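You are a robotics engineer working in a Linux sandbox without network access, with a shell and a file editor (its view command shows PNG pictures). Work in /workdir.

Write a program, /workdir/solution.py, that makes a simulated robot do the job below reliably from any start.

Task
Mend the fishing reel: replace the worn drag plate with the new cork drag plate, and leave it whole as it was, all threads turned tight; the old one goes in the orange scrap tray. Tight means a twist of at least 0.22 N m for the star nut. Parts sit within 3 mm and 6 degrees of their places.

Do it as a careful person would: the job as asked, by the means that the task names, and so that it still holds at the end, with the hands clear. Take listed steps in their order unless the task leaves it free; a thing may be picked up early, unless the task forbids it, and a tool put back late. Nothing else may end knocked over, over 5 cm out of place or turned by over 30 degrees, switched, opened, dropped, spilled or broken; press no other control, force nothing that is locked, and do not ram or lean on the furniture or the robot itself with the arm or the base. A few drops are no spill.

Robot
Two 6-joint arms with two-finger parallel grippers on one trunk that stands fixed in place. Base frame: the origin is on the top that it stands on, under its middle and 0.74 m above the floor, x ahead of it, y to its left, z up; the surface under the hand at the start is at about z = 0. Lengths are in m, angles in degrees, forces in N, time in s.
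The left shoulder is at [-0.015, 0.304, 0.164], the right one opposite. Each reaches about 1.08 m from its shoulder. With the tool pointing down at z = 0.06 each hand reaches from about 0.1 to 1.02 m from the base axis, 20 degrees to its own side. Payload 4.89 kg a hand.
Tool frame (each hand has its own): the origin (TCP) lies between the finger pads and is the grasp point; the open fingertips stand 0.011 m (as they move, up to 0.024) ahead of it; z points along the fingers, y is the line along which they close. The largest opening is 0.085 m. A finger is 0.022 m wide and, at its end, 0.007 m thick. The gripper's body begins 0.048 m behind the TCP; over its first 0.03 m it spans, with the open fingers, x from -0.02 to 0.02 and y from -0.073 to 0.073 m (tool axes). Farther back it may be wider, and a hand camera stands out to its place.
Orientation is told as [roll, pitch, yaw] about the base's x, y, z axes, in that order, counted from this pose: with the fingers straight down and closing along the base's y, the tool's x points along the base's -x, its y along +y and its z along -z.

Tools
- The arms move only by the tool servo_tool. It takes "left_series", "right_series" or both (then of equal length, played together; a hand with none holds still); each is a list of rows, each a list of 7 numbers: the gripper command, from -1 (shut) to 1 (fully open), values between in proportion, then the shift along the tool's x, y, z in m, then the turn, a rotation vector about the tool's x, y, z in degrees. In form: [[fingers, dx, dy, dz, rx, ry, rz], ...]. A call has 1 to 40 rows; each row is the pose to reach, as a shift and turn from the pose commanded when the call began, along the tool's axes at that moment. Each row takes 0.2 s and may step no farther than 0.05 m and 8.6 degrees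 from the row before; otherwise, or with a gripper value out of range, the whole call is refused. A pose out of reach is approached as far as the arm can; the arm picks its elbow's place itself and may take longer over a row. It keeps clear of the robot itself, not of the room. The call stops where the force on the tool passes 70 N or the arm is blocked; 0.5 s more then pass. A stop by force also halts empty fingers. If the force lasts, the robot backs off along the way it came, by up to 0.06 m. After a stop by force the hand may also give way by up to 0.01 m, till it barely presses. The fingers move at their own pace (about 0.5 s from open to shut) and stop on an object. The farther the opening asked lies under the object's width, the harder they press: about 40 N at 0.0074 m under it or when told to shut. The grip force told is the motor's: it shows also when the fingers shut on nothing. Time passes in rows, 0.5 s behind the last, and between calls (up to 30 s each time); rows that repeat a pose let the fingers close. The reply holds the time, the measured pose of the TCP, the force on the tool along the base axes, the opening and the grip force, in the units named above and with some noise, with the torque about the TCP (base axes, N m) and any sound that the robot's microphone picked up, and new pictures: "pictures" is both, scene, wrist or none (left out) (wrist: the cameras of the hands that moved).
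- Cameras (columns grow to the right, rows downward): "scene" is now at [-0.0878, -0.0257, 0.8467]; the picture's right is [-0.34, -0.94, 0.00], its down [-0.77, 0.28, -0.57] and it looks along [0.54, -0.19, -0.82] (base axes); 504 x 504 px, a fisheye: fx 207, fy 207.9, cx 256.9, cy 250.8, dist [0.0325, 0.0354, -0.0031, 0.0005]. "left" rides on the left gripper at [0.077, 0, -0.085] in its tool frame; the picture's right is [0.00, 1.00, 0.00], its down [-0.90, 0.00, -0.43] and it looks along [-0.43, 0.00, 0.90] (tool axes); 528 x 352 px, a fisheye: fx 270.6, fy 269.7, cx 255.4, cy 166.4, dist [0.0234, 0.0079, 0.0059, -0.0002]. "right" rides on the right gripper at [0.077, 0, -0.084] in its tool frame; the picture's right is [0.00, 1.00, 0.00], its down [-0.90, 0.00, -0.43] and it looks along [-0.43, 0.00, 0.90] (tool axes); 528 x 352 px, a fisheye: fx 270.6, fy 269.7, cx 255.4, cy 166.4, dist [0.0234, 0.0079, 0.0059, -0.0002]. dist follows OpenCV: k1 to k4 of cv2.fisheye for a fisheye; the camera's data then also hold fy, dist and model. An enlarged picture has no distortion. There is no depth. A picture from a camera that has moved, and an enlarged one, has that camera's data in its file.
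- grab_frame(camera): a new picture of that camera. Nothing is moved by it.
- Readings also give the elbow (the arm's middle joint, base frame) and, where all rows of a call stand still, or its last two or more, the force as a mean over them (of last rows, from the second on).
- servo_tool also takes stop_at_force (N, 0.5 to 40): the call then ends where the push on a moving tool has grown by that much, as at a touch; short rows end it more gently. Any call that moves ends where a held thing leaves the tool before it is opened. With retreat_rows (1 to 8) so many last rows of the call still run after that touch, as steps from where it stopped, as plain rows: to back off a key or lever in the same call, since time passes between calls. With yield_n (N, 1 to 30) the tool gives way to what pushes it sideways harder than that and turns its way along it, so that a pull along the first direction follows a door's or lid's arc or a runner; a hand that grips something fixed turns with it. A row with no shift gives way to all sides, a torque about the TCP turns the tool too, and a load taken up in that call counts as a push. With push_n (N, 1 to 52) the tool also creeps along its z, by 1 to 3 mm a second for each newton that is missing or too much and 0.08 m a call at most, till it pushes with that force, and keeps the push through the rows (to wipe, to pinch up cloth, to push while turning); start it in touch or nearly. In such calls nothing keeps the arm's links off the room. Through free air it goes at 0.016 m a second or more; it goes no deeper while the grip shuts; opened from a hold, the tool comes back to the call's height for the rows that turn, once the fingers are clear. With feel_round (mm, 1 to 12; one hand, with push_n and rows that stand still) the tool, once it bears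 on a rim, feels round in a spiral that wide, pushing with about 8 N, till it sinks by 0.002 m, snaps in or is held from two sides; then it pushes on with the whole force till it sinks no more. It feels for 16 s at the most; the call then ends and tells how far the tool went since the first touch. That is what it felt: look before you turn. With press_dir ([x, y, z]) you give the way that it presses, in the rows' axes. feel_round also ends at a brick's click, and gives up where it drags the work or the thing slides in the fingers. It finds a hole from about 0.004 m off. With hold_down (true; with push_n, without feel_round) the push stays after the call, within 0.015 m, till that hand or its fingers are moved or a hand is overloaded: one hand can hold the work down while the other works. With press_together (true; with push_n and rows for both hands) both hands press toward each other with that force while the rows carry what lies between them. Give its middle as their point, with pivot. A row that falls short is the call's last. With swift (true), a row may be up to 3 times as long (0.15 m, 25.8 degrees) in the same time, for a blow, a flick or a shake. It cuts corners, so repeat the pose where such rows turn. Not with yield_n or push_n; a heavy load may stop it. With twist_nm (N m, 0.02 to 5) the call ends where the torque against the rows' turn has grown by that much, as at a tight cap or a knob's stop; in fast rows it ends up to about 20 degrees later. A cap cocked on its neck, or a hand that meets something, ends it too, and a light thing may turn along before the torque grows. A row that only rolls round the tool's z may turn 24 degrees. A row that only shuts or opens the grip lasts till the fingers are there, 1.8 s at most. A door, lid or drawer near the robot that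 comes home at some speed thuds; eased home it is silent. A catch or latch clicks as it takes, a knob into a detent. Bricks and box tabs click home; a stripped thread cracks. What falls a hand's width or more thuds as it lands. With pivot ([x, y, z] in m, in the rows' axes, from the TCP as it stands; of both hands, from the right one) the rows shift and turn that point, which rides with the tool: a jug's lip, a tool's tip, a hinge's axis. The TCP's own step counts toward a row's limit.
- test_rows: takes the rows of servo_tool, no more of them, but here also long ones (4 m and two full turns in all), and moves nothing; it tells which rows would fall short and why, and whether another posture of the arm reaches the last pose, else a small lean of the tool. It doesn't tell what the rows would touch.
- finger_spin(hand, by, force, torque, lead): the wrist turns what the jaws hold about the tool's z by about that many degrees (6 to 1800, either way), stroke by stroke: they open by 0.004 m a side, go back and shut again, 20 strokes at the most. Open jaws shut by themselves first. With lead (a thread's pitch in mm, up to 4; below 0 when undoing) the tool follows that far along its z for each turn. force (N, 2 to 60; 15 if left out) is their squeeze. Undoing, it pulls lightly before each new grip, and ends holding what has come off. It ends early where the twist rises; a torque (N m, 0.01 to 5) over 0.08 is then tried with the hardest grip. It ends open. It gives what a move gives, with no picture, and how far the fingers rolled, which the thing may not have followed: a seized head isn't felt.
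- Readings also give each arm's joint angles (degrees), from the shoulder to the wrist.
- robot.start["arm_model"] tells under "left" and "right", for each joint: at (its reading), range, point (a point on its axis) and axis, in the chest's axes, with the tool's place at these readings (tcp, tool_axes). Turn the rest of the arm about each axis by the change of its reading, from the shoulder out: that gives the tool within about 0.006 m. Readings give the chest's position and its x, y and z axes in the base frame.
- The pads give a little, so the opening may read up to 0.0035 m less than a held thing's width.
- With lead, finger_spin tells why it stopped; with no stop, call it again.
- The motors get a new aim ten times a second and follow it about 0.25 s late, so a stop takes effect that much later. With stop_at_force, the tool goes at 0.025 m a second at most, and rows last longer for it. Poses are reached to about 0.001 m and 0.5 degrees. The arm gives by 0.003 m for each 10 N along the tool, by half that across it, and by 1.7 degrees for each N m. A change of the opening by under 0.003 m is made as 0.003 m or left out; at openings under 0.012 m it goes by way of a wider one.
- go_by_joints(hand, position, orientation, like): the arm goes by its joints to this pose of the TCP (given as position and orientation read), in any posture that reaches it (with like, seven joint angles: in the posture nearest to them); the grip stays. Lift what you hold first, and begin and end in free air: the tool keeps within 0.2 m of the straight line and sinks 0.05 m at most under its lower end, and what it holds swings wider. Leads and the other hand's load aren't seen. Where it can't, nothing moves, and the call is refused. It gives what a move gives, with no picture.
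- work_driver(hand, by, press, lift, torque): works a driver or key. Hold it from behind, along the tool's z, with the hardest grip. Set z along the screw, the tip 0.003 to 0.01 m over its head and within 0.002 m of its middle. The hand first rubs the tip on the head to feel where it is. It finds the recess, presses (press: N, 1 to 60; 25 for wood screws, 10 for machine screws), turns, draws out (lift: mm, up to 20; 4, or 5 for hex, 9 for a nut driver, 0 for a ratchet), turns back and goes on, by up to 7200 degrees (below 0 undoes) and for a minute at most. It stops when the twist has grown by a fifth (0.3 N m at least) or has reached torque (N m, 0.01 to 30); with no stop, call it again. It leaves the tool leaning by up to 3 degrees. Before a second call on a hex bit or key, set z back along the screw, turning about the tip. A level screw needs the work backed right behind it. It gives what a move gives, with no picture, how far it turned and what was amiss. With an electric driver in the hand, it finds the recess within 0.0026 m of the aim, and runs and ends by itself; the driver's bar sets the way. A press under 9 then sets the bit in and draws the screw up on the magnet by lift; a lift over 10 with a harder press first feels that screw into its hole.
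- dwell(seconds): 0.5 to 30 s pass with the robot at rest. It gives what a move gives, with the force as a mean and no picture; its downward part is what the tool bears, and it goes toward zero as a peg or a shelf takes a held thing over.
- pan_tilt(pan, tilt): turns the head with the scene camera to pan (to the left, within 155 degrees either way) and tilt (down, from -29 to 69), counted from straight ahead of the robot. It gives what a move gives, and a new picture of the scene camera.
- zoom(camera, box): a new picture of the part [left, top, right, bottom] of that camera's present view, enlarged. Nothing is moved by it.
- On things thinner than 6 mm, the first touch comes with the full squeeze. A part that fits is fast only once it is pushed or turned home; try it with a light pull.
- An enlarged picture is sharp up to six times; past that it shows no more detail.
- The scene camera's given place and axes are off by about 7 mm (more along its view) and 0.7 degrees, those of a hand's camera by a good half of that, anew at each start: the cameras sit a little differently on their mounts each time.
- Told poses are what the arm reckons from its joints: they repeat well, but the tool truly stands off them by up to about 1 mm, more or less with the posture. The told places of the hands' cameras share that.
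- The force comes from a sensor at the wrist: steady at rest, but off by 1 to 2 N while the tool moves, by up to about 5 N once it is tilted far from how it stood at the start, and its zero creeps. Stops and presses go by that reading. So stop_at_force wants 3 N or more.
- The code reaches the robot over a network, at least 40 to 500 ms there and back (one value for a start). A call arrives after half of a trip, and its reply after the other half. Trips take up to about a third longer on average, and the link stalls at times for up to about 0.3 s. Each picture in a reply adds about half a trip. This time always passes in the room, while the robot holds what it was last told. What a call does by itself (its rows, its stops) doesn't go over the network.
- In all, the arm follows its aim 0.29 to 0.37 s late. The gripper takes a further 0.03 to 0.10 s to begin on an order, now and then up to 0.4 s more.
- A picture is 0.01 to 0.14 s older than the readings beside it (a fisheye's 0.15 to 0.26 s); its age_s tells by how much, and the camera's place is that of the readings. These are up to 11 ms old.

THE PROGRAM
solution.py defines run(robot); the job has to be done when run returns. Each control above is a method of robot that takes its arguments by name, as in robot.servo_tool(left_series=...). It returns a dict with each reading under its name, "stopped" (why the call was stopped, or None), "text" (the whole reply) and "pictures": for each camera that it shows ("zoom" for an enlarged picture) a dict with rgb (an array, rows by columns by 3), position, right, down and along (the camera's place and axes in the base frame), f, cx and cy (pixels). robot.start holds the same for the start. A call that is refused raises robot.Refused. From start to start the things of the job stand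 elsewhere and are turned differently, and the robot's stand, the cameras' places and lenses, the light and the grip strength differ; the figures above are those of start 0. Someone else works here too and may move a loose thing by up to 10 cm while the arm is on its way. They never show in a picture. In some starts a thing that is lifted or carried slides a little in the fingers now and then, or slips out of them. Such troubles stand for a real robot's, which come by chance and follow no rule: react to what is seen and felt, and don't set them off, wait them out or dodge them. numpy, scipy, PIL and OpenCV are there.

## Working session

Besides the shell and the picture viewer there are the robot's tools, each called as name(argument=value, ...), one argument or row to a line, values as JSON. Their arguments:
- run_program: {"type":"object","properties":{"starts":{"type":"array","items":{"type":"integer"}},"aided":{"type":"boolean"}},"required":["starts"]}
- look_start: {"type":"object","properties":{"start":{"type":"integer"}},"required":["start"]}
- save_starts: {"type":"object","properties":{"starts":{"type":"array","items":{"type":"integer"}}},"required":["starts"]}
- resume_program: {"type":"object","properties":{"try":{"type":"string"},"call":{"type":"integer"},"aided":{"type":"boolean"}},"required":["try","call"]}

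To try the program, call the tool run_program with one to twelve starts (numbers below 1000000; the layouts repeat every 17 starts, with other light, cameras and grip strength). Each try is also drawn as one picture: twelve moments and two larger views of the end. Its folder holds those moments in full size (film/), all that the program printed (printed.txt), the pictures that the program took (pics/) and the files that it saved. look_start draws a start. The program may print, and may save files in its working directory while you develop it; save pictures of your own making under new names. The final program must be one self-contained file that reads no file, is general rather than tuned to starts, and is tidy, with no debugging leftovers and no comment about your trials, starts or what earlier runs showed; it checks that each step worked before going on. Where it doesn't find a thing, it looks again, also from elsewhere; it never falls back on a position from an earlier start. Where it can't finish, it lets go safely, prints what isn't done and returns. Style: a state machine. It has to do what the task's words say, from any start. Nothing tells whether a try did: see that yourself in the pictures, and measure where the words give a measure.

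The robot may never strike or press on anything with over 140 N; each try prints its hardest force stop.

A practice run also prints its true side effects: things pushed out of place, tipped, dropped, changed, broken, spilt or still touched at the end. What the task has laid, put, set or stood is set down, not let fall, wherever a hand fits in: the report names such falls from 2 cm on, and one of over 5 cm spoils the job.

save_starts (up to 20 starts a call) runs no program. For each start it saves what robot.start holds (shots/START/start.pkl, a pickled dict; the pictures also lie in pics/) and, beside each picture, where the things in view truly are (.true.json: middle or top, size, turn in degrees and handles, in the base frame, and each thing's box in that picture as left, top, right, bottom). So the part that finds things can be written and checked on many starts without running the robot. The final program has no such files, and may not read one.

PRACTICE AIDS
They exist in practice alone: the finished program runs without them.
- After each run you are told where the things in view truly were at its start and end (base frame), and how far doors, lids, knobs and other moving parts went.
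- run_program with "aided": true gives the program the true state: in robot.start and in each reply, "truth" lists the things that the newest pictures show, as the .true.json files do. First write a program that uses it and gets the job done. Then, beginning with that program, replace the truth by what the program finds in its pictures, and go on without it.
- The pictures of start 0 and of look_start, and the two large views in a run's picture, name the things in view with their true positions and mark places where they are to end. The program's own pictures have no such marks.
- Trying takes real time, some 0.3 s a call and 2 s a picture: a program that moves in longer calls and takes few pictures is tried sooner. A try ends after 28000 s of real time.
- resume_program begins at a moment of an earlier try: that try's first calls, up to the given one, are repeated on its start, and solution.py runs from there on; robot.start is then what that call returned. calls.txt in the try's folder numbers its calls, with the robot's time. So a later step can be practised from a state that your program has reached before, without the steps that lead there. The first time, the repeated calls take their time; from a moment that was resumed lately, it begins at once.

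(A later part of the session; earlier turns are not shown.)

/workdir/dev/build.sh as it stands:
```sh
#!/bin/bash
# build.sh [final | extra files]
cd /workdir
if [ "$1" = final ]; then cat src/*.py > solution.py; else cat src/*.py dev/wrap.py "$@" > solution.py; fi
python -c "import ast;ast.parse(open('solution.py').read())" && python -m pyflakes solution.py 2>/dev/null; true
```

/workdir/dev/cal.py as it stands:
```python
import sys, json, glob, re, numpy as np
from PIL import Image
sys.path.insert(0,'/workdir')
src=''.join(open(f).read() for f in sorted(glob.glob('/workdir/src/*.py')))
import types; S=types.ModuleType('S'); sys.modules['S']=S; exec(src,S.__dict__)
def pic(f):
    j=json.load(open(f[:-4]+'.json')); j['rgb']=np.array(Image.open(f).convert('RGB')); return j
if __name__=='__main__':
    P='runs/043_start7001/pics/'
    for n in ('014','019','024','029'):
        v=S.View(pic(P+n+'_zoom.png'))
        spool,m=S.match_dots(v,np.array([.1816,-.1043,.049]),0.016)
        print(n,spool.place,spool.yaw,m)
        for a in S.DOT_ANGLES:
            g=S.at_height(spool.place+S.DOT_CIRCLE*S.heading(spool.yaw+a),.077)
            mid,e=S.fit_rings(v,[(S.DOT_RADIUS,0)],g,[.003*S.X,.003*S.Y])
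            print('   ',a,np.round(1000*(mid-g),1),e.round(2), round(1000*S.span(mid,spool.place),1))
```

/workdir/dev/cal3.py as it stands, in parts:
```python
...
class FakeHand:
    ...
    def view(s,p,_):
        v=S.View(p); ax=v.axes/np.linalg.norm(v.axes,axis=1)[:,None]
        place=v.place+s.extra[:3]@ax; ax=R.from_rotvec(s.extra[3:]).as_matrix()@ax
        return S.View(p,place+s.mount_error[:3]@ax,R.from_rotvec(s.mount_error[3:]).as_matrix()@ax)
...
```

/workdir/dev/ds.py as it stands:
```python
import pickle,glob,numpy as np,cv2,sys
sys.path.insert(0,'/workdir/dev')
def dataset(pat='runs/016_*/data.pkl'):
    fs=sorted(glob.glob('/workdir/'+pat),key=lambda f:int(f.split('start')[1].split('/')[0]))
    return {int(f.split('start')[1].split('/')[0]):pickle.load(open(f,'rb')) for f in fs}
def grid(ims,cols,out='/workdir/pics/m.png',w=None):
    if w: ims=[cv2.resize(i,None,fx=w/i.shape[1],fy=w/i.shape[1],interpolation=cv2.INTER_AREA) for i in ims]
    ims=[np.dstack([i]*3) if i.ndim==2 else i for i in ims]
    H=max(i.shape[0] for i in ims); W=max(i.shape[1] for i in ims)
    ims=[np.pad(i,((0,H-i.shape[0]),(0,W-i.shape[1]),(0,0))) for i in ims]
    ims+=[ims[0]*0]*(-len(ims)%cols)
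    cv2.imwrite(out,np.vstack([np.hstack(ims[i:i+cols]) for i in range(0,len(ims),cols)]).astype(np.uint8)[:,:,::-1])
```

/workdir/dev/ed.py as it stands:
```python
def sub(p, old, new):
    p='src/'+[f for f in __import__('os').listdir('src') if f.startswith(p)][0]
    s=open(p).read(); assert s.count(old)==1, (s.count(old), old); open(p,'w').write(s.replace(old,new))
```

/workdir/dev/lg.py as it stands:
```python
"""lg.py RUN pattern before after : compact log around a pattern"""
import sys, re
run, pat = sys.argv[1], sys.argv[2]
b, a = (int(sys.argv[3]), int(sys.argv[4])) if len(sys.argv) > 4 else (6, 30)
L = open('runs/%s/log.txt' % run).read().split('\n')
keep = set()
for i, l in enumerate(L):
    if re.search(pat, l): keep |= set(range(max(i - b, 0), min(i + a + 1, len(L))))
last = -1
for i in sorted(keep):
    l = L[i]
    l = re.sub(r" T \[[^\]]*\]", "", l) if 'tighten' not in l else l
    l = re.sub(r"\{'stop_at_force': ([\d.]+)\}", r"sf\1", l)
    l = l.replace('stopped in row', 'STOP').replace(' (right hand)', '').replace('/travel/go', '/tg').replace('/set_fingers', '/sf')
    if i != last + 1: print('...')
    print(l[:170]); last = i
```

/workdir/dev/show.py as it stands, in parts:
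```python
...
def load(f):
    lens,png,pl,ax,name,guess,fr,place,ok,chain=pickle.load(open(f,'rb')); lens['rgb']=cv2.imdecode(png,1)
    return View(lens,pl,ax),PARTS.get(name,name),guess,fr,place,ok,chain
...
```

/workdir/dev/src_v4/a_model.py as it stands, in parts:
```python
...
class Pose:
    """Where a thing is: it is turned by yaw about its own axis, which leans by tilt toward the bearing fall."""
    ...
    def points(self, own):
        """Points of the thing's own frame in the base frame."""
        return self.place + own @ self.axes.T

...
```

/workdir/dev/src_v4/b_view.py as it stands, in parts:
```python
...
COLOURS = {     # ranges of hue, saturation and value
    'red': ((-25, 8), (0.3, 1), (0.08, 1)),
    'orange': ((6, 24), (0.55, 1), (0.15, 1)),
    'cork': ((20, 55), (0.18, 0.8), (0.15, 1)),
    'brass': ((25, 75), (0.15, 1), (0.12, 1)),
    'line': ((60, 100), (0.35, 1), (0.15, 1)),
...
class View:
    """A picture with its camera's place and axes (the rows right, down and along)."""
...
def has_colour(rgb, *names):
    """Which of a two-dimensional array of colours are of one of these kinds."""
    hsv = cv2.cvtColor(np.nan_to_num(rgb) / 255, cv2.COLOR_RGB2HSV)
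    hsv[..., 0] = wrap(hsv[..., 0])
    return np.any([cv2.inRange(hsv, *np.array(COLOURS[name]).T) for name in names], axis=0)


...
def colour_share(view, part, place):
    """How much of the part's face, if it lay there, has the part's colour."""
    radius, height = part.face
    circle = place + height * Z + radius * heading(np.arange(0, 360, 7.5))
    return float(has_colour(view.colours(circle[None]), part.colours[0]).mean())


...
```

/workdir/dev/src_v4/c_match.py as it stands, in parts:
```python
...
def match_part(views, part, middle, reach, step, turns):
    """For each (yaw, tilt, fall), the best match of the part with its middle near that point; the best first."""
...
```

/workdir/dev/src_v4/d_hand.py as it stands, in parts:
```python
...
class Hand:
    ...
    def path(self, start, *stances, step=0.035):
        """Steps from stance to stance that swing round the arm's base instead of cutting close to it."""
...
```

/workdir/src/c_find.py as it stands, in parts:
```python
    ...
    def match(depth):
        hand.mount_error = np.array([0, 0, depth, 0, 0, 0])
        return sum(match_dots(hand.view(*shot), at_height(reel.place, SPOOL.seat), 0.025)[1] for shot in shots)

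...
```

```bash
cd /workdir && python - <<'EOF'
import glob,re,numpy as np,collections
ok=collections.defaultdict(list); no=[]
for f in glob.glob('runs/*/log.txt'):
    if int(f[5:8])<28: continue
    for l in open(f):
        m=re.match(r'\s+see\d+ (\S+) (.*?) (OK|NO) .*edge \[(.*?)\] col (\S+)',l)
        if not m: continue
        e=np.array(m[4].split(),float); s=min(e[-1],e.mean()); c=float(m[5]); kind=m[1].split('/')[-2]
        (ok[m[2],kind] if m[3]=='OK' else no).append((round(s,2),c,f[5:-8],m[1].split('/')[0],m[2]))
for k,l in sorted(ok.items()):
    print(k,len(l),np.percentile([x[0] for x in l],[0,1,5,50]).round(2),[(x[0],x[2]) for x in sorted(l)[:3]])
print(len(no),'edges pass, colour fails:',[x for x in no if x[0]>=0.25])
print('colour passes, edges 0.17-0.25:'); 
for x in sorted(x for x in no if 0.17<=x[0]<=0.25 and x[1]>=0.45): print('  ',x)
EOF
```

```text
('collar', 'check_hold') 285 [0.27 0.43 0.49 0.6 ] [(np.float64(0.27), '037_start306'), (np.float64(0.38), '037_start305'), (np.float64(0.42), '039_start402')]
('collar', 'see_lying') 219 [0.36 0.48 0.55 0.65] [(np.float64(0.36), '037_start306'), (np.float64(0.46), '030_start215'), (np.float64(0.48), '030_start205')]
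('collar', 'see_on_spindle') 199 [0.37 0.38 0.41 0.5 ] [(np.float64(0.37), '043_start7008'), (np.float64(0.37), '031_start12'), (np.float64(0.38), '038_start12')]
('cork plate', 'check_hold') 231 [0.38 0.38 0.42 0.53] [(np.float64(0.38), '028_start110'), (np.float64(0.38), '037_start304'), (np.float64(0.38), '039_start408')]
('cork plate', 'see_lying') 313 [0.37 0.43 0.57 0.7 ] [(np.float64(0.37), '030_start214'), (np.float64(0.38), '029_start0'), (np.float64(0.41), '043_start7001')]
('cork plate', 'see_on_spindle') 101 [0.39 0.4  0.43 0.48] [(np.float64(0.39), '030_start219'), (np.float64(0.4), '028_start104'), (np.float64(0.41), '037_start304')]
('spool', 'check_hold') 414 [0.26 0.35 0.39 0.5 ] [(np.float64(0.26), '043_start7006'), (np.float64(0.3), '030_start215'), (np.float64(0.3), '043_start7006')]
('spool', 'see_lying') 408 [0.26 0.31 0.49 0.58] [(np.float64(0.26), '031_start9'), (np.float64(0.27), '031_start1'), (np.float64(0.28), '031_start1')]
('spool', 'see_on_spindle') 200 [0.44 0.44 0.46 0.5 ] [(np.float64(0.44), '037_start308'), (np.float64(0.44), '028_start110'), (np.float64(0.44), '037_start308')]
('star nut', 'check_hold') 285 [0.4  0.44 0.48 0.62] [(np.float64(0.4), '037_start308'), (np.float64(0.42), '030_start205'), (np.float64(0.43), '028_start104')]
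('star nut', 'see_lying') 217 [0.36 0.38 0.45 0.57] [(np.float64(0.36), '028_start100'), (np.float64(0.37), '043_start7009'), (np.float64(0.38), '037_start304')]
('star nut', 'see_on_spindle') 201 [0.41 0.43 0.47 0.58] [(np.float64(0.41), '037_start308'), (np.float64(0.43), '030_start215'), (np.float64(0.43), '041_start507')]
('worn plate', 'check_hold') 102 [0.32 0.32 0.39 0.51] [(np.float64(0.32), '028_start105'), (np.float64(0.32), '030_start215'), (np.float64(0.32), '043_start7004')]
('worn plate', 'see_lying') 195 [0.42 0.42 0.5  0.62] [(np.float64(0.42), '030_start219'), (np.float64(0.42), '041_start502'), (np.float64(0.42), '041_start502')]
('worn plate', 'see_on_spindle') 108 [0.39 0.4  0.42 0.58] [(np.float64(0.39), '037_start308'), (np.float64(0.4), '041_start507'), (np.float64(0.41), '030_start215')]
303 edges pass, colour fails: [(np.float64(0.38), 0.21, '030_start205', 'fetch', 'collar')]
colour passes, edges 0.17-0.25:
   (np.float64(0.17), 0.94, '031_start1', 'fetch', 'spool')
   (np.float64(0.18), 0.6, '041_start502', 'park', 'star nut')
   (np.float64(0.19), 0.65, '043_start7002', 'park', 'star nut')
   (np.float64(0.19), 1.0, '041_start503', 'recover', 'cork plate')
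   (np.float64(0.23), 0.96, '031_start9', 'fetch', 'spool')
   (np.float64(0.23), 0.96, '035_start0', 'recover', 'spool')
   (np.float64(0.23), 0.98, '035_start10', 'recover', 'spool')
   (np.float64(0.24), 0.75, '043_start7006', 'put_on', 'spool')
   (np.float64(0.24), 1.0, '030_start214', 'recover', 'spool')
```

```bash
cd /workdir && grep -n "collar" runs/030_start205/log.txt | grep "see[0-9]" | cut -c1-170; grep -n "spool" runs/043_start7006/log.txt | grep "see[0-9]" | cut -c1-170; cat dev/show.py | head -30
```

```text
88:   see8 take_off/grip_on_spindle/see_on_spindle/see collar OK [250.5 -173.4 91.8] off [-0.5 -0.2 -3.2] edge [0.5  0.59] col 0.85 yaw 0.0
94:   see9 lift_off/check_hold/see collar OK [250.5 -173.2 127.5] off [0.0 0.0 0.2] edge [0.62 0.56] col 1.00 yaw 0.0
100:   see10 park/look_again/see_lying/see collar OK [319.7 -249.8 0.0] off [-0.2 0.5 0.0] edge [0.77 0.58] col 1.00 yaw 0.0
188:   see29 fetch/look_again/see_lying/see collar OK [319.8 -250.0 0.0] off [0.1 -0.2 0.0] edge [0.79 0.55] col 1.00 yaw 0.0
193:   see30 fetch/check_hold/see collar OK [319.7 -250.1 19.6] off [0.1 0.0 0.2] edge [0.79 0.66] col 1.00 yaw 0.0
203:   see31 recover/see_on_spindle/see collar NO [251.1 -172.9 92.0] off [0.1 0.2 -3.0] edge [0.27 0.04] col 0.00 
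212:   see34 recover/look_again/see_lying/see collar OK [302.8 -225.9 0.0] off [-0.1 0.1 0.0] edge [0.76 0.64] col 1.00 yaw 0.0
215:   see35 fetch/look_again/see_lying/see collar OK [302.7 -225.7 0.0] off [-0.1 0.2 0.0] edge [0.49 0.48] col 0.58 yaw 0.0
220:   see36 fetch/check_hold/see collar NO [302.0 -225.7 19.4] off [0.0 0.0 -0.2] edge [0.52 0.38] col 0.21 
226:   see37 park/look_again/see_lying/see collar OK [319.7 -250.3 0.0] off [-0.2 -0.2 0.0] edge [0.75 0.59] col 1.00 yaw 0.0
229:   see38 fetch/look_again/see_lying/see collar OK [319.7 -250.3 0.0] off [0.0 0.0 0.0] edge [0.79 0.57] col 1.00 yaw 0.0
234:   see39 fetch/check_hold/see collar OK [319.1 -250.6 20.2] off [0.0 0.0 0.3] edge [0.78 0.65] col 1.00 yaw 0.0
237:   see40 put_on/check_hold/see collar OK [250.9 -173.4 127.2] off [0.0 -0.1 -0.1] edge [0.55 0.52] col 1.00 yaw 0.0
243:   see41 check_seat/see_on_spindle/see collar OK [250.8 -173.7 92.5] off [-0.2 -0.6 -2.5] edge [0.4  0.56] col 0.81 yaw 0.0
93:   see9 take_off/grip_on_spindle/see_on_spindle/see spool OK [251.2 -173.4 49.5] off [0.3 -0.2 -3.5] edge [0.57 0.43 0.53] col 0.81 yaw 135.0
99:   see10 lift_off/check_hold/see spool OK [251.2 -173.2 127.4] off [0.0 0.0 0.2] edge [0.8  0.52 0.51] col 0.67 yaw 135.2
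105:   see11 park/look_again/see_lying/see spool OK [400.4 -219.8 0.0] off [-0.1 0.4 0.0] edge [0.78 0.47 0.57] col 0.92 yaw 120.1
147:   see19 fetch/look_again/see_lying/see spool OK [400.3 -220.1 0.0] off [-0.1 -0.3 0.0] edge [0.83 0.56 0.55] col 0.92 yaw 120.0
152:   see20 fetch/check_hold/see spool OK [400.3 -220.0 31.2] off [-0.2 -0.1 1.2] edge [0.79 0.56 0.44] col 0.77 yaw 119.9
155:   see21 put_on/check_hold/see spool OK [251.2 -173.1 127.3] off [0.0 0.0 0.1] edge [0.78 0.56 0.4 ] col 0.75 yaw 135.1
158:   see22 put_on/slide_down/check_hold/see spool OK [251.7 -172.6 104.8] off [0.1 0.1 0.4] edge [0.79 0.55 0.3 ] col 0.75 yaw 135.2
160:   see23 put_on/slide_down/check_hold/see spool OK [251.5 -172.6 104.5] off [-0.1 -0.1 -0.2] edge [0.77 0.53 0.39] col 0.73 yaw 135.3
162:   see24 put_on/slide_down/check_hold/see spool OK [251.8 -172.8 105.4] off [0.1 0.1 0.6] edge [0.8  0.53 0.26] col 0.73 yaw 135.4
164:   see25 put_on/slide_down/check_hold/see spool NO [251.0 -172.5 50.7] off [0.1 0.1 0.0] edge [0.43 0.53 0.24] col 0.75 
171:   see26 park/look_again/see_lying/see spool OK [400.4 -220.1 0.0] off [0.1 -0.6 0.0] edge [0.83 0.53 0.57] col 0.90 yaw 119.7
174:   see27 fetch/look_again/see_lying/see spool OK [400.3 -220.0 0.0] off [-0.1 0.1 0.0] edge [0.82 0.53 0.59] col 0.92 yaw 119.7
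179:   see28 fetch/check_hold/see spool OK [400.0 -220.3 30.7] off [-0.1 -0.1 0.5] edge [0.79 0.54 0.55] col 0.73 yaw 119.7
182:   see29 put_on/check_hold/see spool OK [251.0 -173.3 126.9] off [0.2 0.2 -0.3] edge [0.8  0.54 0.49] col 0.75 yaw 135.2
188:   see30 check_seat/see_on_spindle/see spool OK [250.7 -173.4 49.6] off [-0.3 -0.3 -3.4] edge [0.55 0.48 0.62] col 0.92 yaw 135.1
import sys; sys.path.insert(0,'dev')
from ds import *
exec(''.join(open(f).read() for f in sorted(glob.glob('src/*.py'))))
PARTS={p.name:p for p in (NUT,COLLAR,SPOOL,WORN,CORK)}
def load(f):
    lens,png,pl,ax,name,guess,fr,place,ok,chain=pickle.load(open(f,'rb')); lens['rgb']=cv2.imdecode(png,1)
    return View(lens,pl,ax),PARTS.get(name,name),guess,fr,place,ok,chain
def overlay(v,part,pl,text=''):
    im=(255*(v.lens['rgb']/255.)**.7).astype(np.uint8).copy()
    for r,h in getattr(part,'rings',()):
        for u in v.project(pl+h*Z+r*heading(np.arange(0,360,15.))): cv2.circle(im,tuple(int(round(a)) for a in u),1,(255,0,255),-1)
    cv2.putText(im,text,(4,22),0,.7,(255,255,0),2); return im
if __name__=='__main__':
    ims=[]
    for a in sys.argv[1:]:
        if 'start' in a: run=a; continue
        v,part,g,fr,pl,ok,ch=load('runs/%s/see%03d.pkl'%(run,int(a))); ims.append(overlay(v,part,pl,'%s %s %s'%(run,a,ok)))
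    grid(ims,min(len(ims),4),w=400 if len(ims)>3 else 528)
```

```bash
cd /workdir && python dev/show.py 030_start205 35 36 043_start7006 22 25; sed -n 153,166p runs/043_start7006/log.txt | cut -c1-260
```

```text
== put_on spool call 158
160 289.4 put_on/travel/go 9  [251.5 -173.2 181.0] [0.0, -0.1, -44.6] F [0.2, -0.7, -2.4] T [0.12, 0.02, 0.0] w32.0 f25 j72  
   see21 put_on/check_hold/see spool OK [251.2 -173.1 127.3] off [0.0 0.0 0.1] edge [0.78 0.56 0.4 ] col 0.75 yaw 135.1
162 291.0 put_on/slide_down/settle 0  [251.7 -173.2 181.0] [0.0, -0.1, -44.6] F [0.2, -0.6, -2.3] T [0.1, 0.02, 0.0] w32.0 f25 j72  
163 293.5 put_on/slide_down/probe 22 {'stop_at_force': 4.0} [251.9 -172.8 158.0] [0.0, -0.1, -44.6] F [-0.6, -0.4, -1.8] T [0.05, -0.08, 0.01] w32.0 f25 j72 stopped in row 8 (right hand): the force on the tool changed by as much as was asked; the commanded pos
   see22 put_on/slide_down/check_hold/see spool OK [251.7 -172.6 104.8] off [0.1 0.1 0.4] edge [0.79 0.55 0.3 ] col 0.75 yaw 135.2
165 295.4 put_on/slide_down/probe 16 {'stop_at_force': 6.0} [251.8 -172.7 158.0] [0.0, -0.1, -44.6] F [-0.2, -0.1, -1.8] T [0.02, -0.04, 0.0] w32.0 f25 j72 stopped in row 2 (right hand): the force on the tool changed by as much as was asked; the commanded pose
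   see23 put_on/slide_down/check_hold/see spool OK [251.5 -172.6 104.5] off [-0.1 -0.1 -0.2] edge [0.77 0.53 0.39] col 0.73 yaw 135.3
167 297.3 put_on/slide_down/probe 16 {'stop_at_force': 8.0} [252.0 -173.0 158.2] [0.0, -0.1, -44.6] F [-0.3, -0.2, -2.3] T [0.02, -0.05, -0.01] w32.0 f25 j71 stopped in row 3 (right hand): the force on the tool changed by as much as was asked; the commanded po
   see24 put_on/slide_down/check_hold/see spool OK [251.8 -172.8 105.4] off [0.1 0.1 0.6] edge [0.8  0.53 0.26] col 0.73 yaw 135.4
169 301.9 put_on/slide_down/probe 16 {'stop_at_force': 10.0} [251.1 -172.8 103.5] [0.0, -0.1, -44.6] F [0.1, -0.1, -1.1] T [0.05, -0.07, 0.01] w32.0 f24 j72 stopped in row 16 (right hand): the force on the tool changed by as much as was asked; the commanded po
   see25 put_on/slide_down/check_hold/see spool NO [251.0 -172.5 50.7] off [0.1 0.1 0.0] edge [0.43 0.53 0.24] col 0.75 
171 307.5 put_on/draw_off/probe 21 {'stop_at_force': 12.0} [250.9 -172.7 180.0] [0.0, -0.1, -44.6] F [-0.5, 0.1, -2.9] T [0.0, -0.07, -0.02] w32.0 f25 j72  
== park spool call 171
```

View /workdir/pics/m.png

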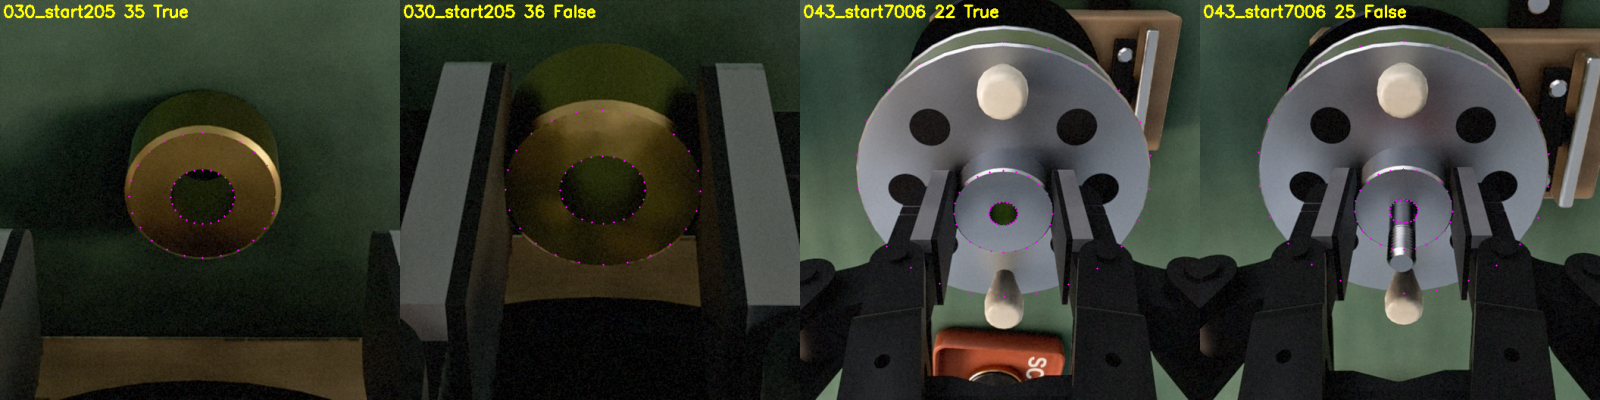

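```bash
cd /workdir && cat > dev/p3.py <<'EOF'
from ed import sub
sub('b_', "'cork': ((20, 55), (0.18, 0.8), (0.15, 1)),", "'cork': ((20, 55), (0.18, 0.85), (0.12, 1)),")
sub('b_', "'brass': ((25, 75), (0.15, 1), (0.12, 1)),", "'brass': ((25, 75), (0.15, 1), (0.09, 1)),")
sub('b_', "'grey': ((-180, 180), (0, 0.4), (0.2, 1)),", "'grey': ((-180, 180), (0, 0.4), (0.18, 1)),")
sub('b_', "    'paper': ((-180, 180), (0, 0.2), (0.35, 1)),\n", "    'white': ((-180, 180), (0, 0.2), (0.35, 1)),\n    'cream': ((15, 70), (0, 0.36), (0.3, 1)),\n")
sub('b_', "'table': ((95, 172),", "'table': ((88, 175),")
sub('b_', "colour_share(view, part, place) < 0.45:", "colour_share(view, part, place) < 0.35:")
sub('c_find', "np.float32(has_colour(view.image, 'paper')) - has_colour(view.image, 'table') for view in views]",
    "np.float32(has_colour(view.image, 'white', 'cream')) - has_colour(view.image, 'table') for view in views]")
EOF
python dev/p3.py && awk 'length>120' src/*.py; time OMP_NUM_THREADS=1 OPENBLAS_NUM_THREADS=1 timeout 570 python dev/leaf.py
```

```text
79
205 1 2 [-28.3   2.6  -0.8   1.  -30.8   0.9   0.    1.   -1.4   0.3  -0.4   1. ]
306 0 2 [-20.4  -4.2  -0.2   1.1  -1.5   1.4  -0.2   1.2  -1.5   1.4  -0.2   1.2]
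404 13 2 [-20.1  -0.2   1.    0.9   4.2   2.6  -0.2   0.9   5.2   2.6  -0.2   0.8]
7009 5 4 [-0.8  0.6  0.8  1.5  0.8 -0.6  0.   1.5  0.8 -0.6  0.   1.5]
[[ 0.    0.    0.    0.85  0.    0.    0.    0.91  0.    0.    0.    0.7 ]
 [ 0.46  0.4   0.    1.    0.59  0.16  0.    1.06  0.67  0.27  0.    0.91]
 [ 3.22  3.64  0.2   1.29  2.83  1.07  0.2   1.37  2.02  0.96  0.2   1.14]
 [11.91  8.37  1.    1.65 11.24  2.99  0.84  1.72  5.59  2.75  1.    1.31]
 [28.3  12.22  1.8   1.99 30.79 12.22  1.4   1.95 19.1   3.64  1.    1.49]]
real	3m12.160s
user	5m21.730s
sys	0m3.243s
```

```bash
cd /workdir && cat > dev/reloc.py <<'EOF'
"""old vs new colour ranges on saved locate calls"""
from cal import *
import pickle, cv2, random
from multiprocessing import Pool
PARTS={p.name:p for p in (S.NUT,S.COLLAR,S.SPOOL,S.CORK,S.WORN)}
NEW=dict(S.COLOURS); OLD=dict(NEW,cork=((20,55),(.18,.8),(.15,1)),brass=((25,75),(.15,1),(.12,1)),grey=((-180,180),(0,.4),(.2,1)),table=((95,172),(.12,.7),(.08,.8)))
def job(f):
    vs,name,middle,reach,score,pose=pickle.load(open(f,'rb')); views=[]
    for lens,png,pl,ax in vs: lens['rgb']=cv2.imdecode(png,1); views.append(S.View(lens,pl,ax))
    part=PARTS[name]; p=S.Pose(*pose); out=[]
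    for c in (OLD,NEW):
        S.COLOURS.update(c)
        out.append(S.match_part(views,part,p.points(part.height/2*S.Z),part.radius/8,part.radius/32,[(p.yaw,p.tilt,p.fall)])[0][0])
    return name,f,*out
if __name__=='__main__':
    fs=[f for f in glob.glob('runs/*/loc*.pkl') if int(f[5:8])>=28]
    with Pool(2) as p: out=p.map(job,fs,4)
    for n,part in PARTS.items():
        a=np.array([o[2:] for o in out if o[0]==n]); good=a[:,0]>part.match
        print(n,len(a),'strong',good.sum(),np.percentile(a[good,1]-a[good,0],[0,50,100]).round(3),'weak',(~good).sum(),np.percentile(a[~good,1]-a[~good,0],[0,50,100]).round(3) if (~good).any() else '')
EOF
time OMP_NUM_THREADS=1 OPENBLAS_NUM_THREADS=1 timeout 570 python dev/reloc.py
```

```text
star nut 22 strong 22 [0. 0. 0.] weak 0 
collar 44 strong 23 [0.001 0.008 0.032] weak 21 [-0.066 -0.003  0.028]
spool 276 strong 175 [-0.086 -0.005  0.088] weak 101 [-0.029  0.     0.015]
cork plate 33 strong 33 [-0.01   0.002  0.008] weak 0 
worn plate 23 strong 10 [-0.002 -0.     0.002] weak 13 [-0.003  0.001  0.01 ]
real	1m17.497s
user	1m49.951s
sys	0m8.802s
```

```bash
cd /workdir && cat > dev/p4.py <<'EOF'
from ed import sub
sub('b_', "'grey': ((-180, 180), (0, 0.4), (0.18, 1)),", "'grey': ((-180, 180), (0, 0.4), (0.2, 1)),")
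sub('e_', "LEAFLET_HALF[0] + 0.01,", "LEAFLET_HALF[0] + 0.02,")
EOF
python dev/p4.py; OMP_NUM_THREADS=1 OPENBLAS_NUM_THREADS=1 timeout 570 python dev/reloc.py; dev/build.sh; cp -r src dev/src_v5
```

```text
star nut 22 strong 22 [0. 0. 0.] weak 0 
collar 44 strong 23 [0.001 0.008 0.032] weak 21 [-0.066 -0.003  0.028]
spool 276 strong 175 [-0.086 -0.005  0.086] weak 101 [-0.032 -0.     0.006]
cork plate 33 strong 33 [-0.01   0.002  0.008] weak 0 
worn plate 23 strong 10 [-0.002 -0.     0.002] weak 13 [-0.003  0.001  0.01 ]
```

```bash
cd /workdir && python - <<'EOF'
import sys; sys.path.insert(0,'dev')
from ed import sub
sub('b_', "'table': ((88, 175),", "'table': ((91, 175),")
EOF
dev/build.sh; rm -r dev/src_v5; cp -r src dev/src_v5; sed -n '/def survey/,/def decide/p' src/g_job.py
```

```text
    def survey(self):
        hand, left = self.hand, self.left
        left.go(left.aim.at(max(left.aim.place[2], 0.45)), replace(left.aim, place=OUT_OF_THE_WAY))
        self.robot.pan_tilt(pan=-20, tilt=58)
        self.overview = View(self.robot.zoom(camera='scene', box=[150, 135, 365, 350])['pictures']['zoom'])
        self.wide_shots = []
        for outlook in OUTLOOKS:
            hand.go(hand.aim.at(max(hand.aim.place[2], outlook.place[2])), outlook)
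            self.wide_shots.append((hand.look().lens, hand.stance))
            views = self.wide_views()
            if len(views) > 2 and (reel := find_reel(views)) and self.map_table():
                foot_behind = heading(reel.yaw + 90) @ (self.leaflet.place - reel.place) > 0
                self.reel = Pose(reel.place, reel.yaw + (0 if foot_behind else 180))
                places = self.candidates(views[1:], CORK, reel.place)[:4]
                if cork := next(filter(None, (self.see_lying(CORK, place) for place in places)), None):
                    self.lying[CORK] = cork
                return self.calibrate
        raise Stuck('the reel, the tray and the leaflet were not all found')

    def calibrate(self):
        """Find the spindle's axis and the camera's true place on the hand by looking at the spool from all round."""
        hand, shots = self.hand, []
        middle = hand.arm_bearing(self.reel.place) + wrap(3 * self.setbacks, 80)
        for turn, z, lean in ((0, 0.21, 0), (-120, 0.145, 0), (0, 0.15, 20), (120, 0.145, 0)):
            if self.travel([Stance(at_height(self.reel.place, z), middle + turn, lean)]) is not None:
                hand.rest()
                shots.append((hand.look_at(self.seat(SPOOL).place + DOT_HEIGHT * Z, 0.064).lens, hand.stance))
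        fit_depth(hand, shots, self.reel)
        for _ in range(2):
            self.reel, misfit = fit_mount(hand, shots, self.reel)
        if misfit > 0.0004:
            self.setback('the spool could not be measured', weight=7)
            hand.mount_error = np.zeros(6)
            return self.survey
        self.map_table()
        self.calibrated = True
        return self.decide

    def decide(self):
```

run_program(
  starts=[7001,8101,8102,8103,8104,8105,8106,8107,8108,8109,8110,8111],
)

```text
start 7001: the program ran to its end; ended at 466 s after 264 calls; force stops 0; side effects: none; picture: runs/044_start7001/film.png
truly, at the start (base frame, m): new cork drag plate middle [0.101, -0.207, 0.005], turned -109.0 degrees; reel spool middle [0.18, -0.102, 0.072], turned -45.0 degrees; brass collar middle [0.18, -0.102, 0.097], turned -45.0 degrees; star nut middle [0.18, -0.102, 0.109], turned -45.0 degrees; scrap top [0.311, -0.188, 0.004], turned 113.0 degrees; reel leaflet middle [0.363, 0.068, 0.133], turned -44.0 degrees; orange scrap tray middle [0.311, -0.188, 0.01], turned 113.0 degrees
truly, at the end (base frame, m): new cork drag plate middle [0.18, -0.102, 0.045], turned -129.0 degrees; reel spool middle [0.181, -0.103, 0.072], turned -45.0 degrees; brass collar middle [0.18, -0.102, 0.097], turned -45.0 degrees; star nut middle [0.18, -0.102, 0.109], turned -178.0 degrees; worn drag plate middle [0.312, -0.189, 0.009], turned -60.0 degrees; scrap top [0.311, -0.188, 0.004], turned 113.0 degrees; reel leaflet middle [0.363, 0.068, 0.133], turned -44.0 degrees; orange scrap tray middle [0.311, -0.188, 0.01], turned 113.0 degrees
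Done: the cork plate is in, the star nut is tight and the worn plate lies in the tray.
t=466 calls=264 setbacks=1 Slipped@fetch:cork

start 8101: the program ran to its end; ended at 416 s after 241 calls; force stops 0; side effects: none; picture: runs/044_start8101/film.png
truly, at the start (base frame, m): new cork drag plate middle [0.239, -0.23, 0.005], turned -173.0 degrees; reel spool middle [0.305, -0.15, 0.072], turned -90.0 degrees; brass collar middle [0.305, -0.15, 0.097], turned -90.0 degrees; star nut middle [0.305, -0.15, 0.109], turned -90.0 degrees; scrap top [0.37, -0.412, 0.004], turned -152.0 degrees; reel leaflet middle [0.639, -0.18, 0.133], turned -89.0 degrees; orange scrap tray middle [0.37, -0.412, 0.01], turned -152.0 degrees; blue fishing line spool middle [0.64, -0.61, 0.011], turned -90.0 degrees
truly, at the end (base frame, m): new cork drag plate middle [0.305, -0.151, 0.045], turned -160.0 degrees; reel spool middle [0.305, -0.15, 0.072], turned -90.0 degrees; brass collar middle [0.305, -0.15, 0.097], turned -90.0 degrees; star nut middle [0.305, -0.15, 0.109], turned 92.0 degrees; worn drag plate middle [0.37, -0.414, 0.009], turned -134.0 degrees; scrap top [0.37, -0.412, 0.004], turned -152.0 degrees; reel leaflet middle [0.639, -0.18, 0.133], turned -89.0 degrees; orange scrap tray middle [0.37, -0.412, 0.01], turned -152.0 degrees
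Done: the cork plate is in, the star nut is tight and the worn plate lies in the tray.
t=416 calls=241 setbacks=0

start 8102: the program ran to its end; ended at 530 s after 281 calls; force stops 0; side effects: none; picture: runs/044_start8102/film.png
truly, at the start (base frame, m): new cork drag plate middle [0.355, -0.026, 0.005], turned 111.0 degrees; reel spool middle [0.305, -0.15, 0.072], turned -90.0 degrees; brass collar middle [0.305, -0.15, 0.097], turned -90.0 degrees; star nut middle [0.305, -0.15, 0.109], turned -90.0 degrees; scrap top [0.251, -0.287, 0.004], turned 172.0 degrees; reel leaflet middle [0.588, -0.167, 0.133], turned -99.0 degrees; blue fishing line spool middle [0.64, -0.61, 0.011], turned -90.0 degrees; orange scrap tray middle [0.251, -0.287, 0.01], turned 172.0 degrees
truly, at the end (base frame, m): new cork drag plate middle [0.305, -0.15, 0.045], turned 95.0 degrees; reel spool middle [0.305, -0.15, 0.072], turned -90.0 degrees; brass collar middle [0.306, -0.15, 0.097], turned -91.0 degrees; star nut middle [0.305, -0.15, 0.109], turned 34.0 degrees; worn drag plate middle [0.252, -0.286, 0.009], turned -122.0 degrees; scrap top [0.251, -0.287, 0.004], turned 172.0 degrees; orange scrap tray middle [0.251, -0.287, 0.01], turned 172.0 degrees; reel leaflet middle [0.588, -0.167, 0.133], turned -99.0 degrees
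Done: the cork plate is in, the star nut is tight and the worn plate lies in the tray.
t=530 calls=281 setbacks=2 Slipped@lift_off:worn Slipped@fetch:star

start 8103: the program ran to its end; ended at 466 s after 251 calls; force stops 0; side effects: none; picture: runs/044_start8103/film.png
truly, at the start (base frame, m): new cork drag plate middle [0.166, -0.28, 0.005], turned 26.0 degrees; reel spool middle [0.251, -0.173, 0.072], turned -45.0 degrees; brass collar middle [0.251, -0.173, 0.097], turned -45.0 degrees; star nut middle [0.251, -0.173, 0.109], turned -45.0 degrees; scrap top [0.245, -0.386, 0.004], turned 151.0 degrees; reel leaflet middle [0.508, 0.049, 0.133], turned -48.0 degrees; orange scrap tray middle [0.245, -0.386, 0.01], turned 151.0 degrees
truly, at the end (base frame, m): new cork drag plate middle [0.251, -0.173, 0.045], turned 26.0 degrees; reel spool middle [0.251, -0.173, 0.072], turned -45.0 degrees; brass collar middle [0.251, -0.173, 0.097], turned -47.0 degrees; star nut middle [0.251, -0.173, 0.109], turned 154.0 degrees; worn drag plate middle [0.247, -0.387, 0.009], turned -105.0 degrees; scrap top [0.245, -0.386, 0.004], turned 151.0 degrees; orange scrap tray middle [0.245, -0.386, 0.01], turned 151.0 degrees; reel leaflet middle [0.508, 0.049, 0.133], turned -48.0 degrees
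Done: the cork plate is in, the star nut is tight and the worn plate lies in the tray.
t=466 calls=251 setbacks=0

start 8104: the program ran to its end; ended at 411 s after 253 calls; force stops 0; side effects: none; picture: runs/044_start8104/film.png
truly, at the start (base frame, m): new cork drag plate middle [0.13, -0.276, 0.005], turned 10.0 degrees; reel spool middle [0.305, -0.15, 0.072], turned -90.0 degrees; brass collar middle [0.305, -0.15, 0.097], turned -90.0 degrees; star nut middle [0.305, -0.15, 0.109], turned -90.0 degrees; scrap top [0.321, -0.354, 0.004], turned -94.0 degrees; reel leaflet middle [0.617, -0.034, 0.133], turned -95.0 degrees; blue fishing line spool middle [0.64, -0.61, 0.011], turned -90.0 degrees
truly, at the end (base frame, m): new cork drag plate middle [0.305, -0.15, 0.045], turned 10.0 degrees; reel spool middle [0.305, -0.15, 0.072], turned -90.0 degrees; brass collar middle [0.305, -0.15, 0.097], turned -90.0 degrees; star nut middle [0.305, -0.15, 0.109], turned 90.0 degrees; worn drag plate middle [0.322, -0.356, 0.009], turned -135.0 degrees; scrap top [0.321, -0.354, 0.004], turned -94.0 degrees; orange scrap tray middle [0.321, -0.354, 0.01], turned -94.0 degrees; reel leaflet middle [0.617, -0.034, 0.133], turned -95.0 degrees
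Done: the cork plate is in, the star nut is tight and the worn plate lies in the tray.
t=411 calls=253 setbacks=0

start 8105: the program ran to its end; ended at 451 s after 239 calls; force stops 0; side effects: none; picture: runs/044_start8105/film.png
truly, at the start (base frame, m): new cork drag plate middle [0.282, -0.245, 0.005], turned -86.0 degrees; reel spool middle [0.305, -0.15, 0.072], turned -90.0 degrees; brass collar middle [0.305, -0.15, 0.097], turned -90.0 degrees; star nut middle [0.305, -0.15, 0.109], turned -90.0 degrees; scrap top [0.118, -0.213, 0.004], turned -27.0 degrees; blue fishing line spool middle [0.64, -0.61, 0.011], turned -90.0 degrees; reel leaflet middle [0.647, -0.122, 0.133], turned -85.0 degrees
truly, at the end (base frame, m): new cork drag plate middle [0.305, -0.15, 0.045], turned -70.0 degrees; reel spool middle [0.305, -0.15, 0.072], turned -90.0 degrees; brass collar middle [0.305, -0.151, 0.097], turned -90.0 degrees; star nut middle [0.305, -0.15, 0.109], turned 96.0 degrees; worn drag plate middle [0.119, -0.215, 0.009], turned -75.0 degrees; scrap top [0.118, -0.213, 0.004], turned -27.0 degrees; orange scrap tray middle [0.118, -0.213, 0.01], turned -27.0 degrees; reel leaflet middle [0.647, -0.122, 0.133], turned -85.0 degrees
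Done: the cork plate is in, the star nut is tight and the worn plate lies in the tray.
t=451 calls=239 setbacks=0

start 8106: the program ran to its end; ended at 509 s after 242 calls; force stops 0; side effects: none; picture: runs/044_start8106/film.png
truly, at the start (base frame, m): new cork drag plate middle [0.101, -0.207, 0.005], turned -109.0 degrees; reel spool middle [0.18, -0.102, 0.072], turned -45.0 degrees; brass collar middle [0.18, -0.102, 0.097], turned -45.0 degrees; star nut middle [0.18, -0.102, 0.109], turned -45.0 degrees; scrap top [0.311, -0.188, 0.004], turned 113.0 degrees; reel leaflet middle [0.363, 0.068, 0.133], turned -44.0 degrees; orange scrap tray middle [0.311, -0.188, 0.01], turned 113.0 degrees
truly, at the end (base frame, m): new cork drag plate middle [0.18, -0.102, 0.045], turned -108.0 degrees; reel spool middle [0.18, -0.102, 0.072], turned -45.0 degrees; brass collar middle [0.181, -0.102, 0.097], turned -45.0 degrees; star nut middle [0.18, -0.102, 0.109], turned -177.0 degrees; worn drag plate middle [0.313, -0.188, 0.009], turned -60.0 degrees; scrap top [0.311, -0.188, 0.004], turned 113.0 degrees; reel leaflet middle [0.363, 0.068, 0.133], turned -44.0 degrees; orange scrap tray middle [0.311, -0.188, 0.01], turned 113.0 degrees
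Done: the cork plate is in, the star nut is tight and the worn plate lies in the tray.
t=509 calls=242 setbacks=0

start 8107: the program ran to its end; ended at 470 s after 273 calls; force stops 0; side effects: none; picture: runs/044_start8107/film.png
truly, at the start (base frame, m): new cork drag plate middle [0.374, -0.213, 0.005], turned -74.0 degrees; reel spool middle [0.18, -0.102, 0.072], turned -45.0 degrees; brass collar middle [0.18, -0.102, 0.097], turned -45.0 degrees; star nut middle [0.18, -0.102, 0.109], turned -45.0 degrees; scrap top [0.218, -0.322, 0.004], turned 0.0 degrees; reel leaflet middle [0.421, -0.029, 0.133], turned -47.0 degrees
truly, at the end (base frame, m): new cork drag plate middle [0.181, -0.103, 0.045], turned -47.0 degrees; reel spool middle [0.18, -0.103, 0.072], turned -45.0 degrees; brass collar middle [0.181, -0.103, 0.097], turned -45.0 degrees; star nut middle [0.18, -0.102, 0.109], turned 179.0 degrees; worn drag plate middle [0.219, -0.324, 0.009], turned -75.0 degrees; scrap top [0.218, -0.322, 0.004], turned 0.0 degrees; reel leaflet middle [0.421, -0.029, 0.133], turned -47.0 degrees; orange scrap tray middle [0.218, -0.322, 0.01], turned 0.0 degrees
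Done: the cork plate is in, the star nut is tight and the worn plate lies in the tray.
t=470 calls=273 setbacks=1 Slipped@fetch:spoo

start 8108: the program ran to its end; ended at 458 s after 263 calls; force stops 0; side effects: none; picture: runs/044_start8108/film.png
truly, at the start (base frame, m): new cork drag plate middle [0.199, -0.337, 0.005], turned -119.0 degrees; reel spool middle [0.305, -0.15, 0.072], turned -90.0 degrees; brass collar middle [0.305, -0.15, 0.097], turned -90.0 degrees; star nut middle [0.305, -0.15, 0.109], turned -90.0 degrees; scrap top [0.332, -0.506, 0.004], turned -86.0 degrees; reel leaflet middle [0.577, -0.243, 0.133], turned -103.0 degrees; orange scrap tray middle [0.332, -0.506, 0.01], turned -86.0 degrees
truly, at the end (base frame, m): new cork drag plate middle [0.305, -0.15, 0.045], turned -89.0 degrees; reel spool middle [0.305, -0.15, 0.072], turned -90.0 degrees; brass collar middle [0.305, -0.15, 0.097], turned -90.0 degrees; star nut middle [0.305, -0.15, 0.109], turned 94.0 degrees; worn drag plate middle [0.335, -0.524, 0.009], turned -90.0 degrees; scrap top [0.335, -0.524, 0.004], turned -93.0 degrees; reel leaflet middle [0.577, -0.243, 0.133], turned -103.0 degrees
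Done: the cork plate is in, the star nut is tight and the worn plate lies in the tray.
t=458 calls=263 setbacks=1 Slipped@park:spoo

start 8109: the program ran to its end; ended at 413 s after 241 calls; force stops 0; side effects: none; picture: runs/044_start8109/film.png
truly, at the start (base frame, m): new cork drag plate middle [0.234, -0.204, 0.005], turned 114.0 degrees; reel spool middle [0.18, -0.102, 0.072], turned -45.0 degrees; brass collar middle [0.18, -0.102, 0.097], turned -45.0 degrees; star nut middle [0.18, -0.102, 0.109], turned -45.0 degrees; scrap top [0.364, -0.412, 0.004], turned -47.0 degrees; reel leaflet middle [0.37, 0.003, 0.133], turned -47.0 degrees; orange scrap tray middle [0.364, -0.412, 0.01], turned -47.0 degrees; blue fishing line spool middle [0.742, -0.191, 0.011], turned -45.0 degrees
truly, at the end (base frame, m): new cork drag plate middle [0.181, -0.102, 0.045], turned 142.0 degrees; reel spool middle [0.18, -0.103, 0.072], turned -44.0 degrees; brass collar middle [0.181, -0.102, 0.097], turned -45.0 degrees; star nut middle [0.18, -0.102, 0.109], turned -119.0 degrees; worn drag plate middle [0.365, -0.414, 0.009], turned -135.0 degrees; scrap top [0.364, -0.412, 0.004], turned -47.0 degrees; reel leaflet middle [0.37, 0.003, 0.133], turned -47.0 degrees
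Done: the cork plate is in, the star nut is tight and the worn plate lies in the tray.
t=413 calls=241 setbacks=0

start 8110: the program ran to its end; ended at 493 s after 247 calls; force stops 0; side effects: none; picture: runs/044_start8110/film.png
truly, at the start (base frame, m): new cork drag plate middle [0.166, -0.323, 0.005], turned 158.0 degrees; reel spool middle [0.251, -0.173, 0.072], turned -45.0 degrees; brass collar middle [0.251, -0.173, 0.097], turned -45.0 degrees; star nut middle [0.251, -0.173, 0.109], turned -45.0 degrees; scrap top [0.473, -0.453, 0.004], turned -31.0 degrees; reel leaflet middle [0.427, 0.029, 0.133], turned -34.0 degrees; orange scrap tray middle [0.473, -0.453, 0.01], turned -31.0 degrees
truly, at the end (base frame, m): new cork drag plate middle [0.251, -0.173, 0.045], turned 173.0 degrees; reel spool middle [0.251, -0.174, 0.072], turned -45.0 degrees; brass collar middle [0.251, -0.173, 0.097], turned -46.0 degrees; star nut middle [0.251, -0.173, 0.109], turned 150.0 degrees; worn drag plate middle [0.474, -0.453, 0.009], turned -106.0 degrees; scrap top [0.473, -0.453, 0.004], turned -31.0 degrees; reel leaflet middle [0.427, 0.029, 0.133], turned -34.0 degrees
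Done: the cork plate is in, the star nut is tight and the worn plate lies in the tray.
t=493 calls=247 setbacks=0

start 8111: the program ran to its end; ended at 440 s after 258 calls; force stops 0; side effects: none; picture: runs/044_start8111/film.png
truly, at the start (base frame, m): new cork drag plate middle [0.21, -0.312, 0.005], turned -141.0 degrees; reel spool middle [0.251, -0.173, 0.072], turned -45.0 degrees; brass collar middle [0.251, -0.173, 0.097], turned -45.0 degrees; star nut middle [0.251, -0.173, 0.109], turned -45.0 degrees; scrap top [0.45, -0.386, 0.004], turned -51.0 degrees; blue fishing line spool middle [0.813, -0.262, 0.011], turned -45.0 degrees; reel leaflet middle [0.472, 0.055, 0.133], turned -31.0 degrees; orange scrap tray middle [0.45, -0.386, 0.01], turned -51.0 degrees
truly, at the end (base frame, m): new cork drag plate middle [0.251, -0.174, 0.045], turned -111.0 degrees; reel spool middle [0.251, -0.173, 0.072], turned -45.0 degrees; brass collar middle [0.251, -0.174, 0.097], turned -46.0 degrees; star nut middle [0.251, -0.173, 0.109], turned 153.0 degrees; worn drag plate middle [0.451, -0.388, 0.009], turned -135.0 degrees; scrap top [0.45, -0.386, 0.004], turned -51.0 degrees; reel leaflet middle [0.472, 0.055, 0.133], turned -31.0 degrees; orange scrap tray middle [0.45, -0.386, 0.01], turned -51.0 degrees
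Done: the cork plate is in, the star nut is tight and the worn plate lies in the tray.
t=440 calls=258 setbacks=0
```

```bash
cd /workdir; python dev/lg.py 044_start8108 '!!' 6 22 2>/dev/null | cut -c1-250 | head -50
```

```text
...
100 177.2 take_off/grip_on_spindle/grip/shut/sf 1  [305.1 -150.2 103.8] [0.0, 0.1, 89.7] F [-0.4, -0.4, 0.3] w32.1 f27 j-64  
== lift_off spool call 100
101 182.1 lift_off/draw_off/probe 21 sf12.0 [304.7 -150.0 182.2] [0.0, 0.1, 89.7] F [0.3, -0.1, -2.2] w32.1 f27 j-63  
   see10 lift_off/check_hold/see spool OK [304.7 -149.9 127.0] off [0.0 0.0 -0.4] edge [0.86 0.46 0.49] col 0.75 yaw 89.6
== park spool call 102
104 184.4 park/set_down/tg 9  [314.5 -233.5 148.5] [0.1, -0.4, 71.2] F [-0.1, -0.7, 0.9] w0.0 f22 j-60 STOP 6: the held thing left the tool; the commanded pose is now the
!! park Slipped()
== recover spool call 104
105 185.7 recover/release/sf 1  [314.4 -233.6 148.6] [0.0, -0.3, 71.2] F [0.2, -0.6, 1.1] w49.5 f0 j-60  
106 186.8 recover/rise/go 2  [314.4 -233.6 178.6] [0.0, -0.3, 71.2] F [-0.5, -0.7, 0.3] w49.5 f0 j-60  
108 188.9 recover/search/viewpoints/face/tg 6  [316.0 -189.7 197.3] [0.0, 20.1, 90.0] F [-1.0, -1.2, -0.4] w49.5 f0 j-57  
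111 191.5 recover/search/viewpoints/face/tg 8  [425.9 -167.2 179.0] [0.0, -0.2, 119.9] F [0.4, -0.3, 0.5] w49.5 f0 j-103  
114 195.2 recover/search/viewpoints/face/tg 13  [274.9 -91.3 178.9] [0.2, 0.0, 30.0] F [0.7, -0.5, 0.4] w49.5 f0 j7  
   likely11 spool 3 [302.0 -386.0 14.0] [502.0 -290.0 14.0] [314.0 -322.0 64.0] [258.0 -238.0 124.0] [622.0 -38.0 64.0]
117 200.2 recover/search/examine/viewpoints/face/tg 13  [338.5 -407.9 141.6] [0.1, 19.9, -30.0] F [1.0, -0.9, 0.1] w49.5 f0 j2  
120 204.2 recover/search/examine/viewpoints/face/tg 15  [377.4 -451.1 132.8] [-0.2, -0.1, -120.0] F [-0.2, -0.2, 0.2] w49.5 f0 j90  
123 206.4 recover/search/examine/viewpoints/face/tg 6  [300.8 -347.6 132.4] [-0.1, 0.0, -90.3] F [0.9, -0.8, 0.0] w49.5 f0 j75  
   loc12 recover/search/examine spool 3 at [302.0 -386.0 14.0] score 0.96 [320.4 -402.6 22.4] yaw 80 tilt 0 fall -0
   see13 recover/look_again/see_lying/see spool OK [320.1 -402.2 0.0] off [-0.3 0.3 0.0] edge [0.83 0.5  0.58] col 0.94 yaw 80.4
== take_off worn plate call 125
127 232.7 take_off/measure_tray/viewpoints/face/tg 8  [309.6 -547.9 197.6] [0.2, 20.1, -119.8] F [0.7, 0.3, 0.3] w49.5 f0 j46  
129 234.0 take_off/grip_on_spindle/release/sf 1  [309.6 -547.8 197.5] [0.2, 20.0, -119.7] F [0.7, 0.2, 0.1] w70.8 f0 j46  
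131 237.9 take_off/grip_on_spindle/approach/tg 15  [319.5 -158.8 91.0] [0.0, 24.9, -30.3] F [0.3, -1.7, 0.6] w70.8 f0 j39  
   see14 take_off/grip_on_spindle/see_on_spindle/see worn plate OK [305.3 -150.0 41.2] off [0.3 0.0 -2.8] edge [0.6] col 1.00 yaw 0.0
133 239.1 take_off/grip_on_spindle/grip/settle 0  [319.0 -158.7 91.3] [0.0, 24.9, -30.3] F [0.8, -1.0, 0.7] w70.8 f0 j39  
134 241.6 take_off/grip_on_spindle/grip/probe 9 sf8.0 [308.8 -152.2 64.2] [0.0, 24.9, -30.3] F [1.0, -0.8, 0.8] w70.8 f0 j41  
135 243.4 take_off/grip_on_spindle/grip/shut/sf 1  [308.8 -152.2 64.3] [0.0, 24.9, -30.3] F [0.7, -1.0, 0.7] w51.3 f27 j41  
== lift_off worn plate call 135
136 248.7 lift_off/draw_off/probe 23 sf12.0 [308.0 -152.3 151.8] [0.0, 24.9, -30.3] F [0.8, -1.3, -0.3] w51.3 f26 j41  
```

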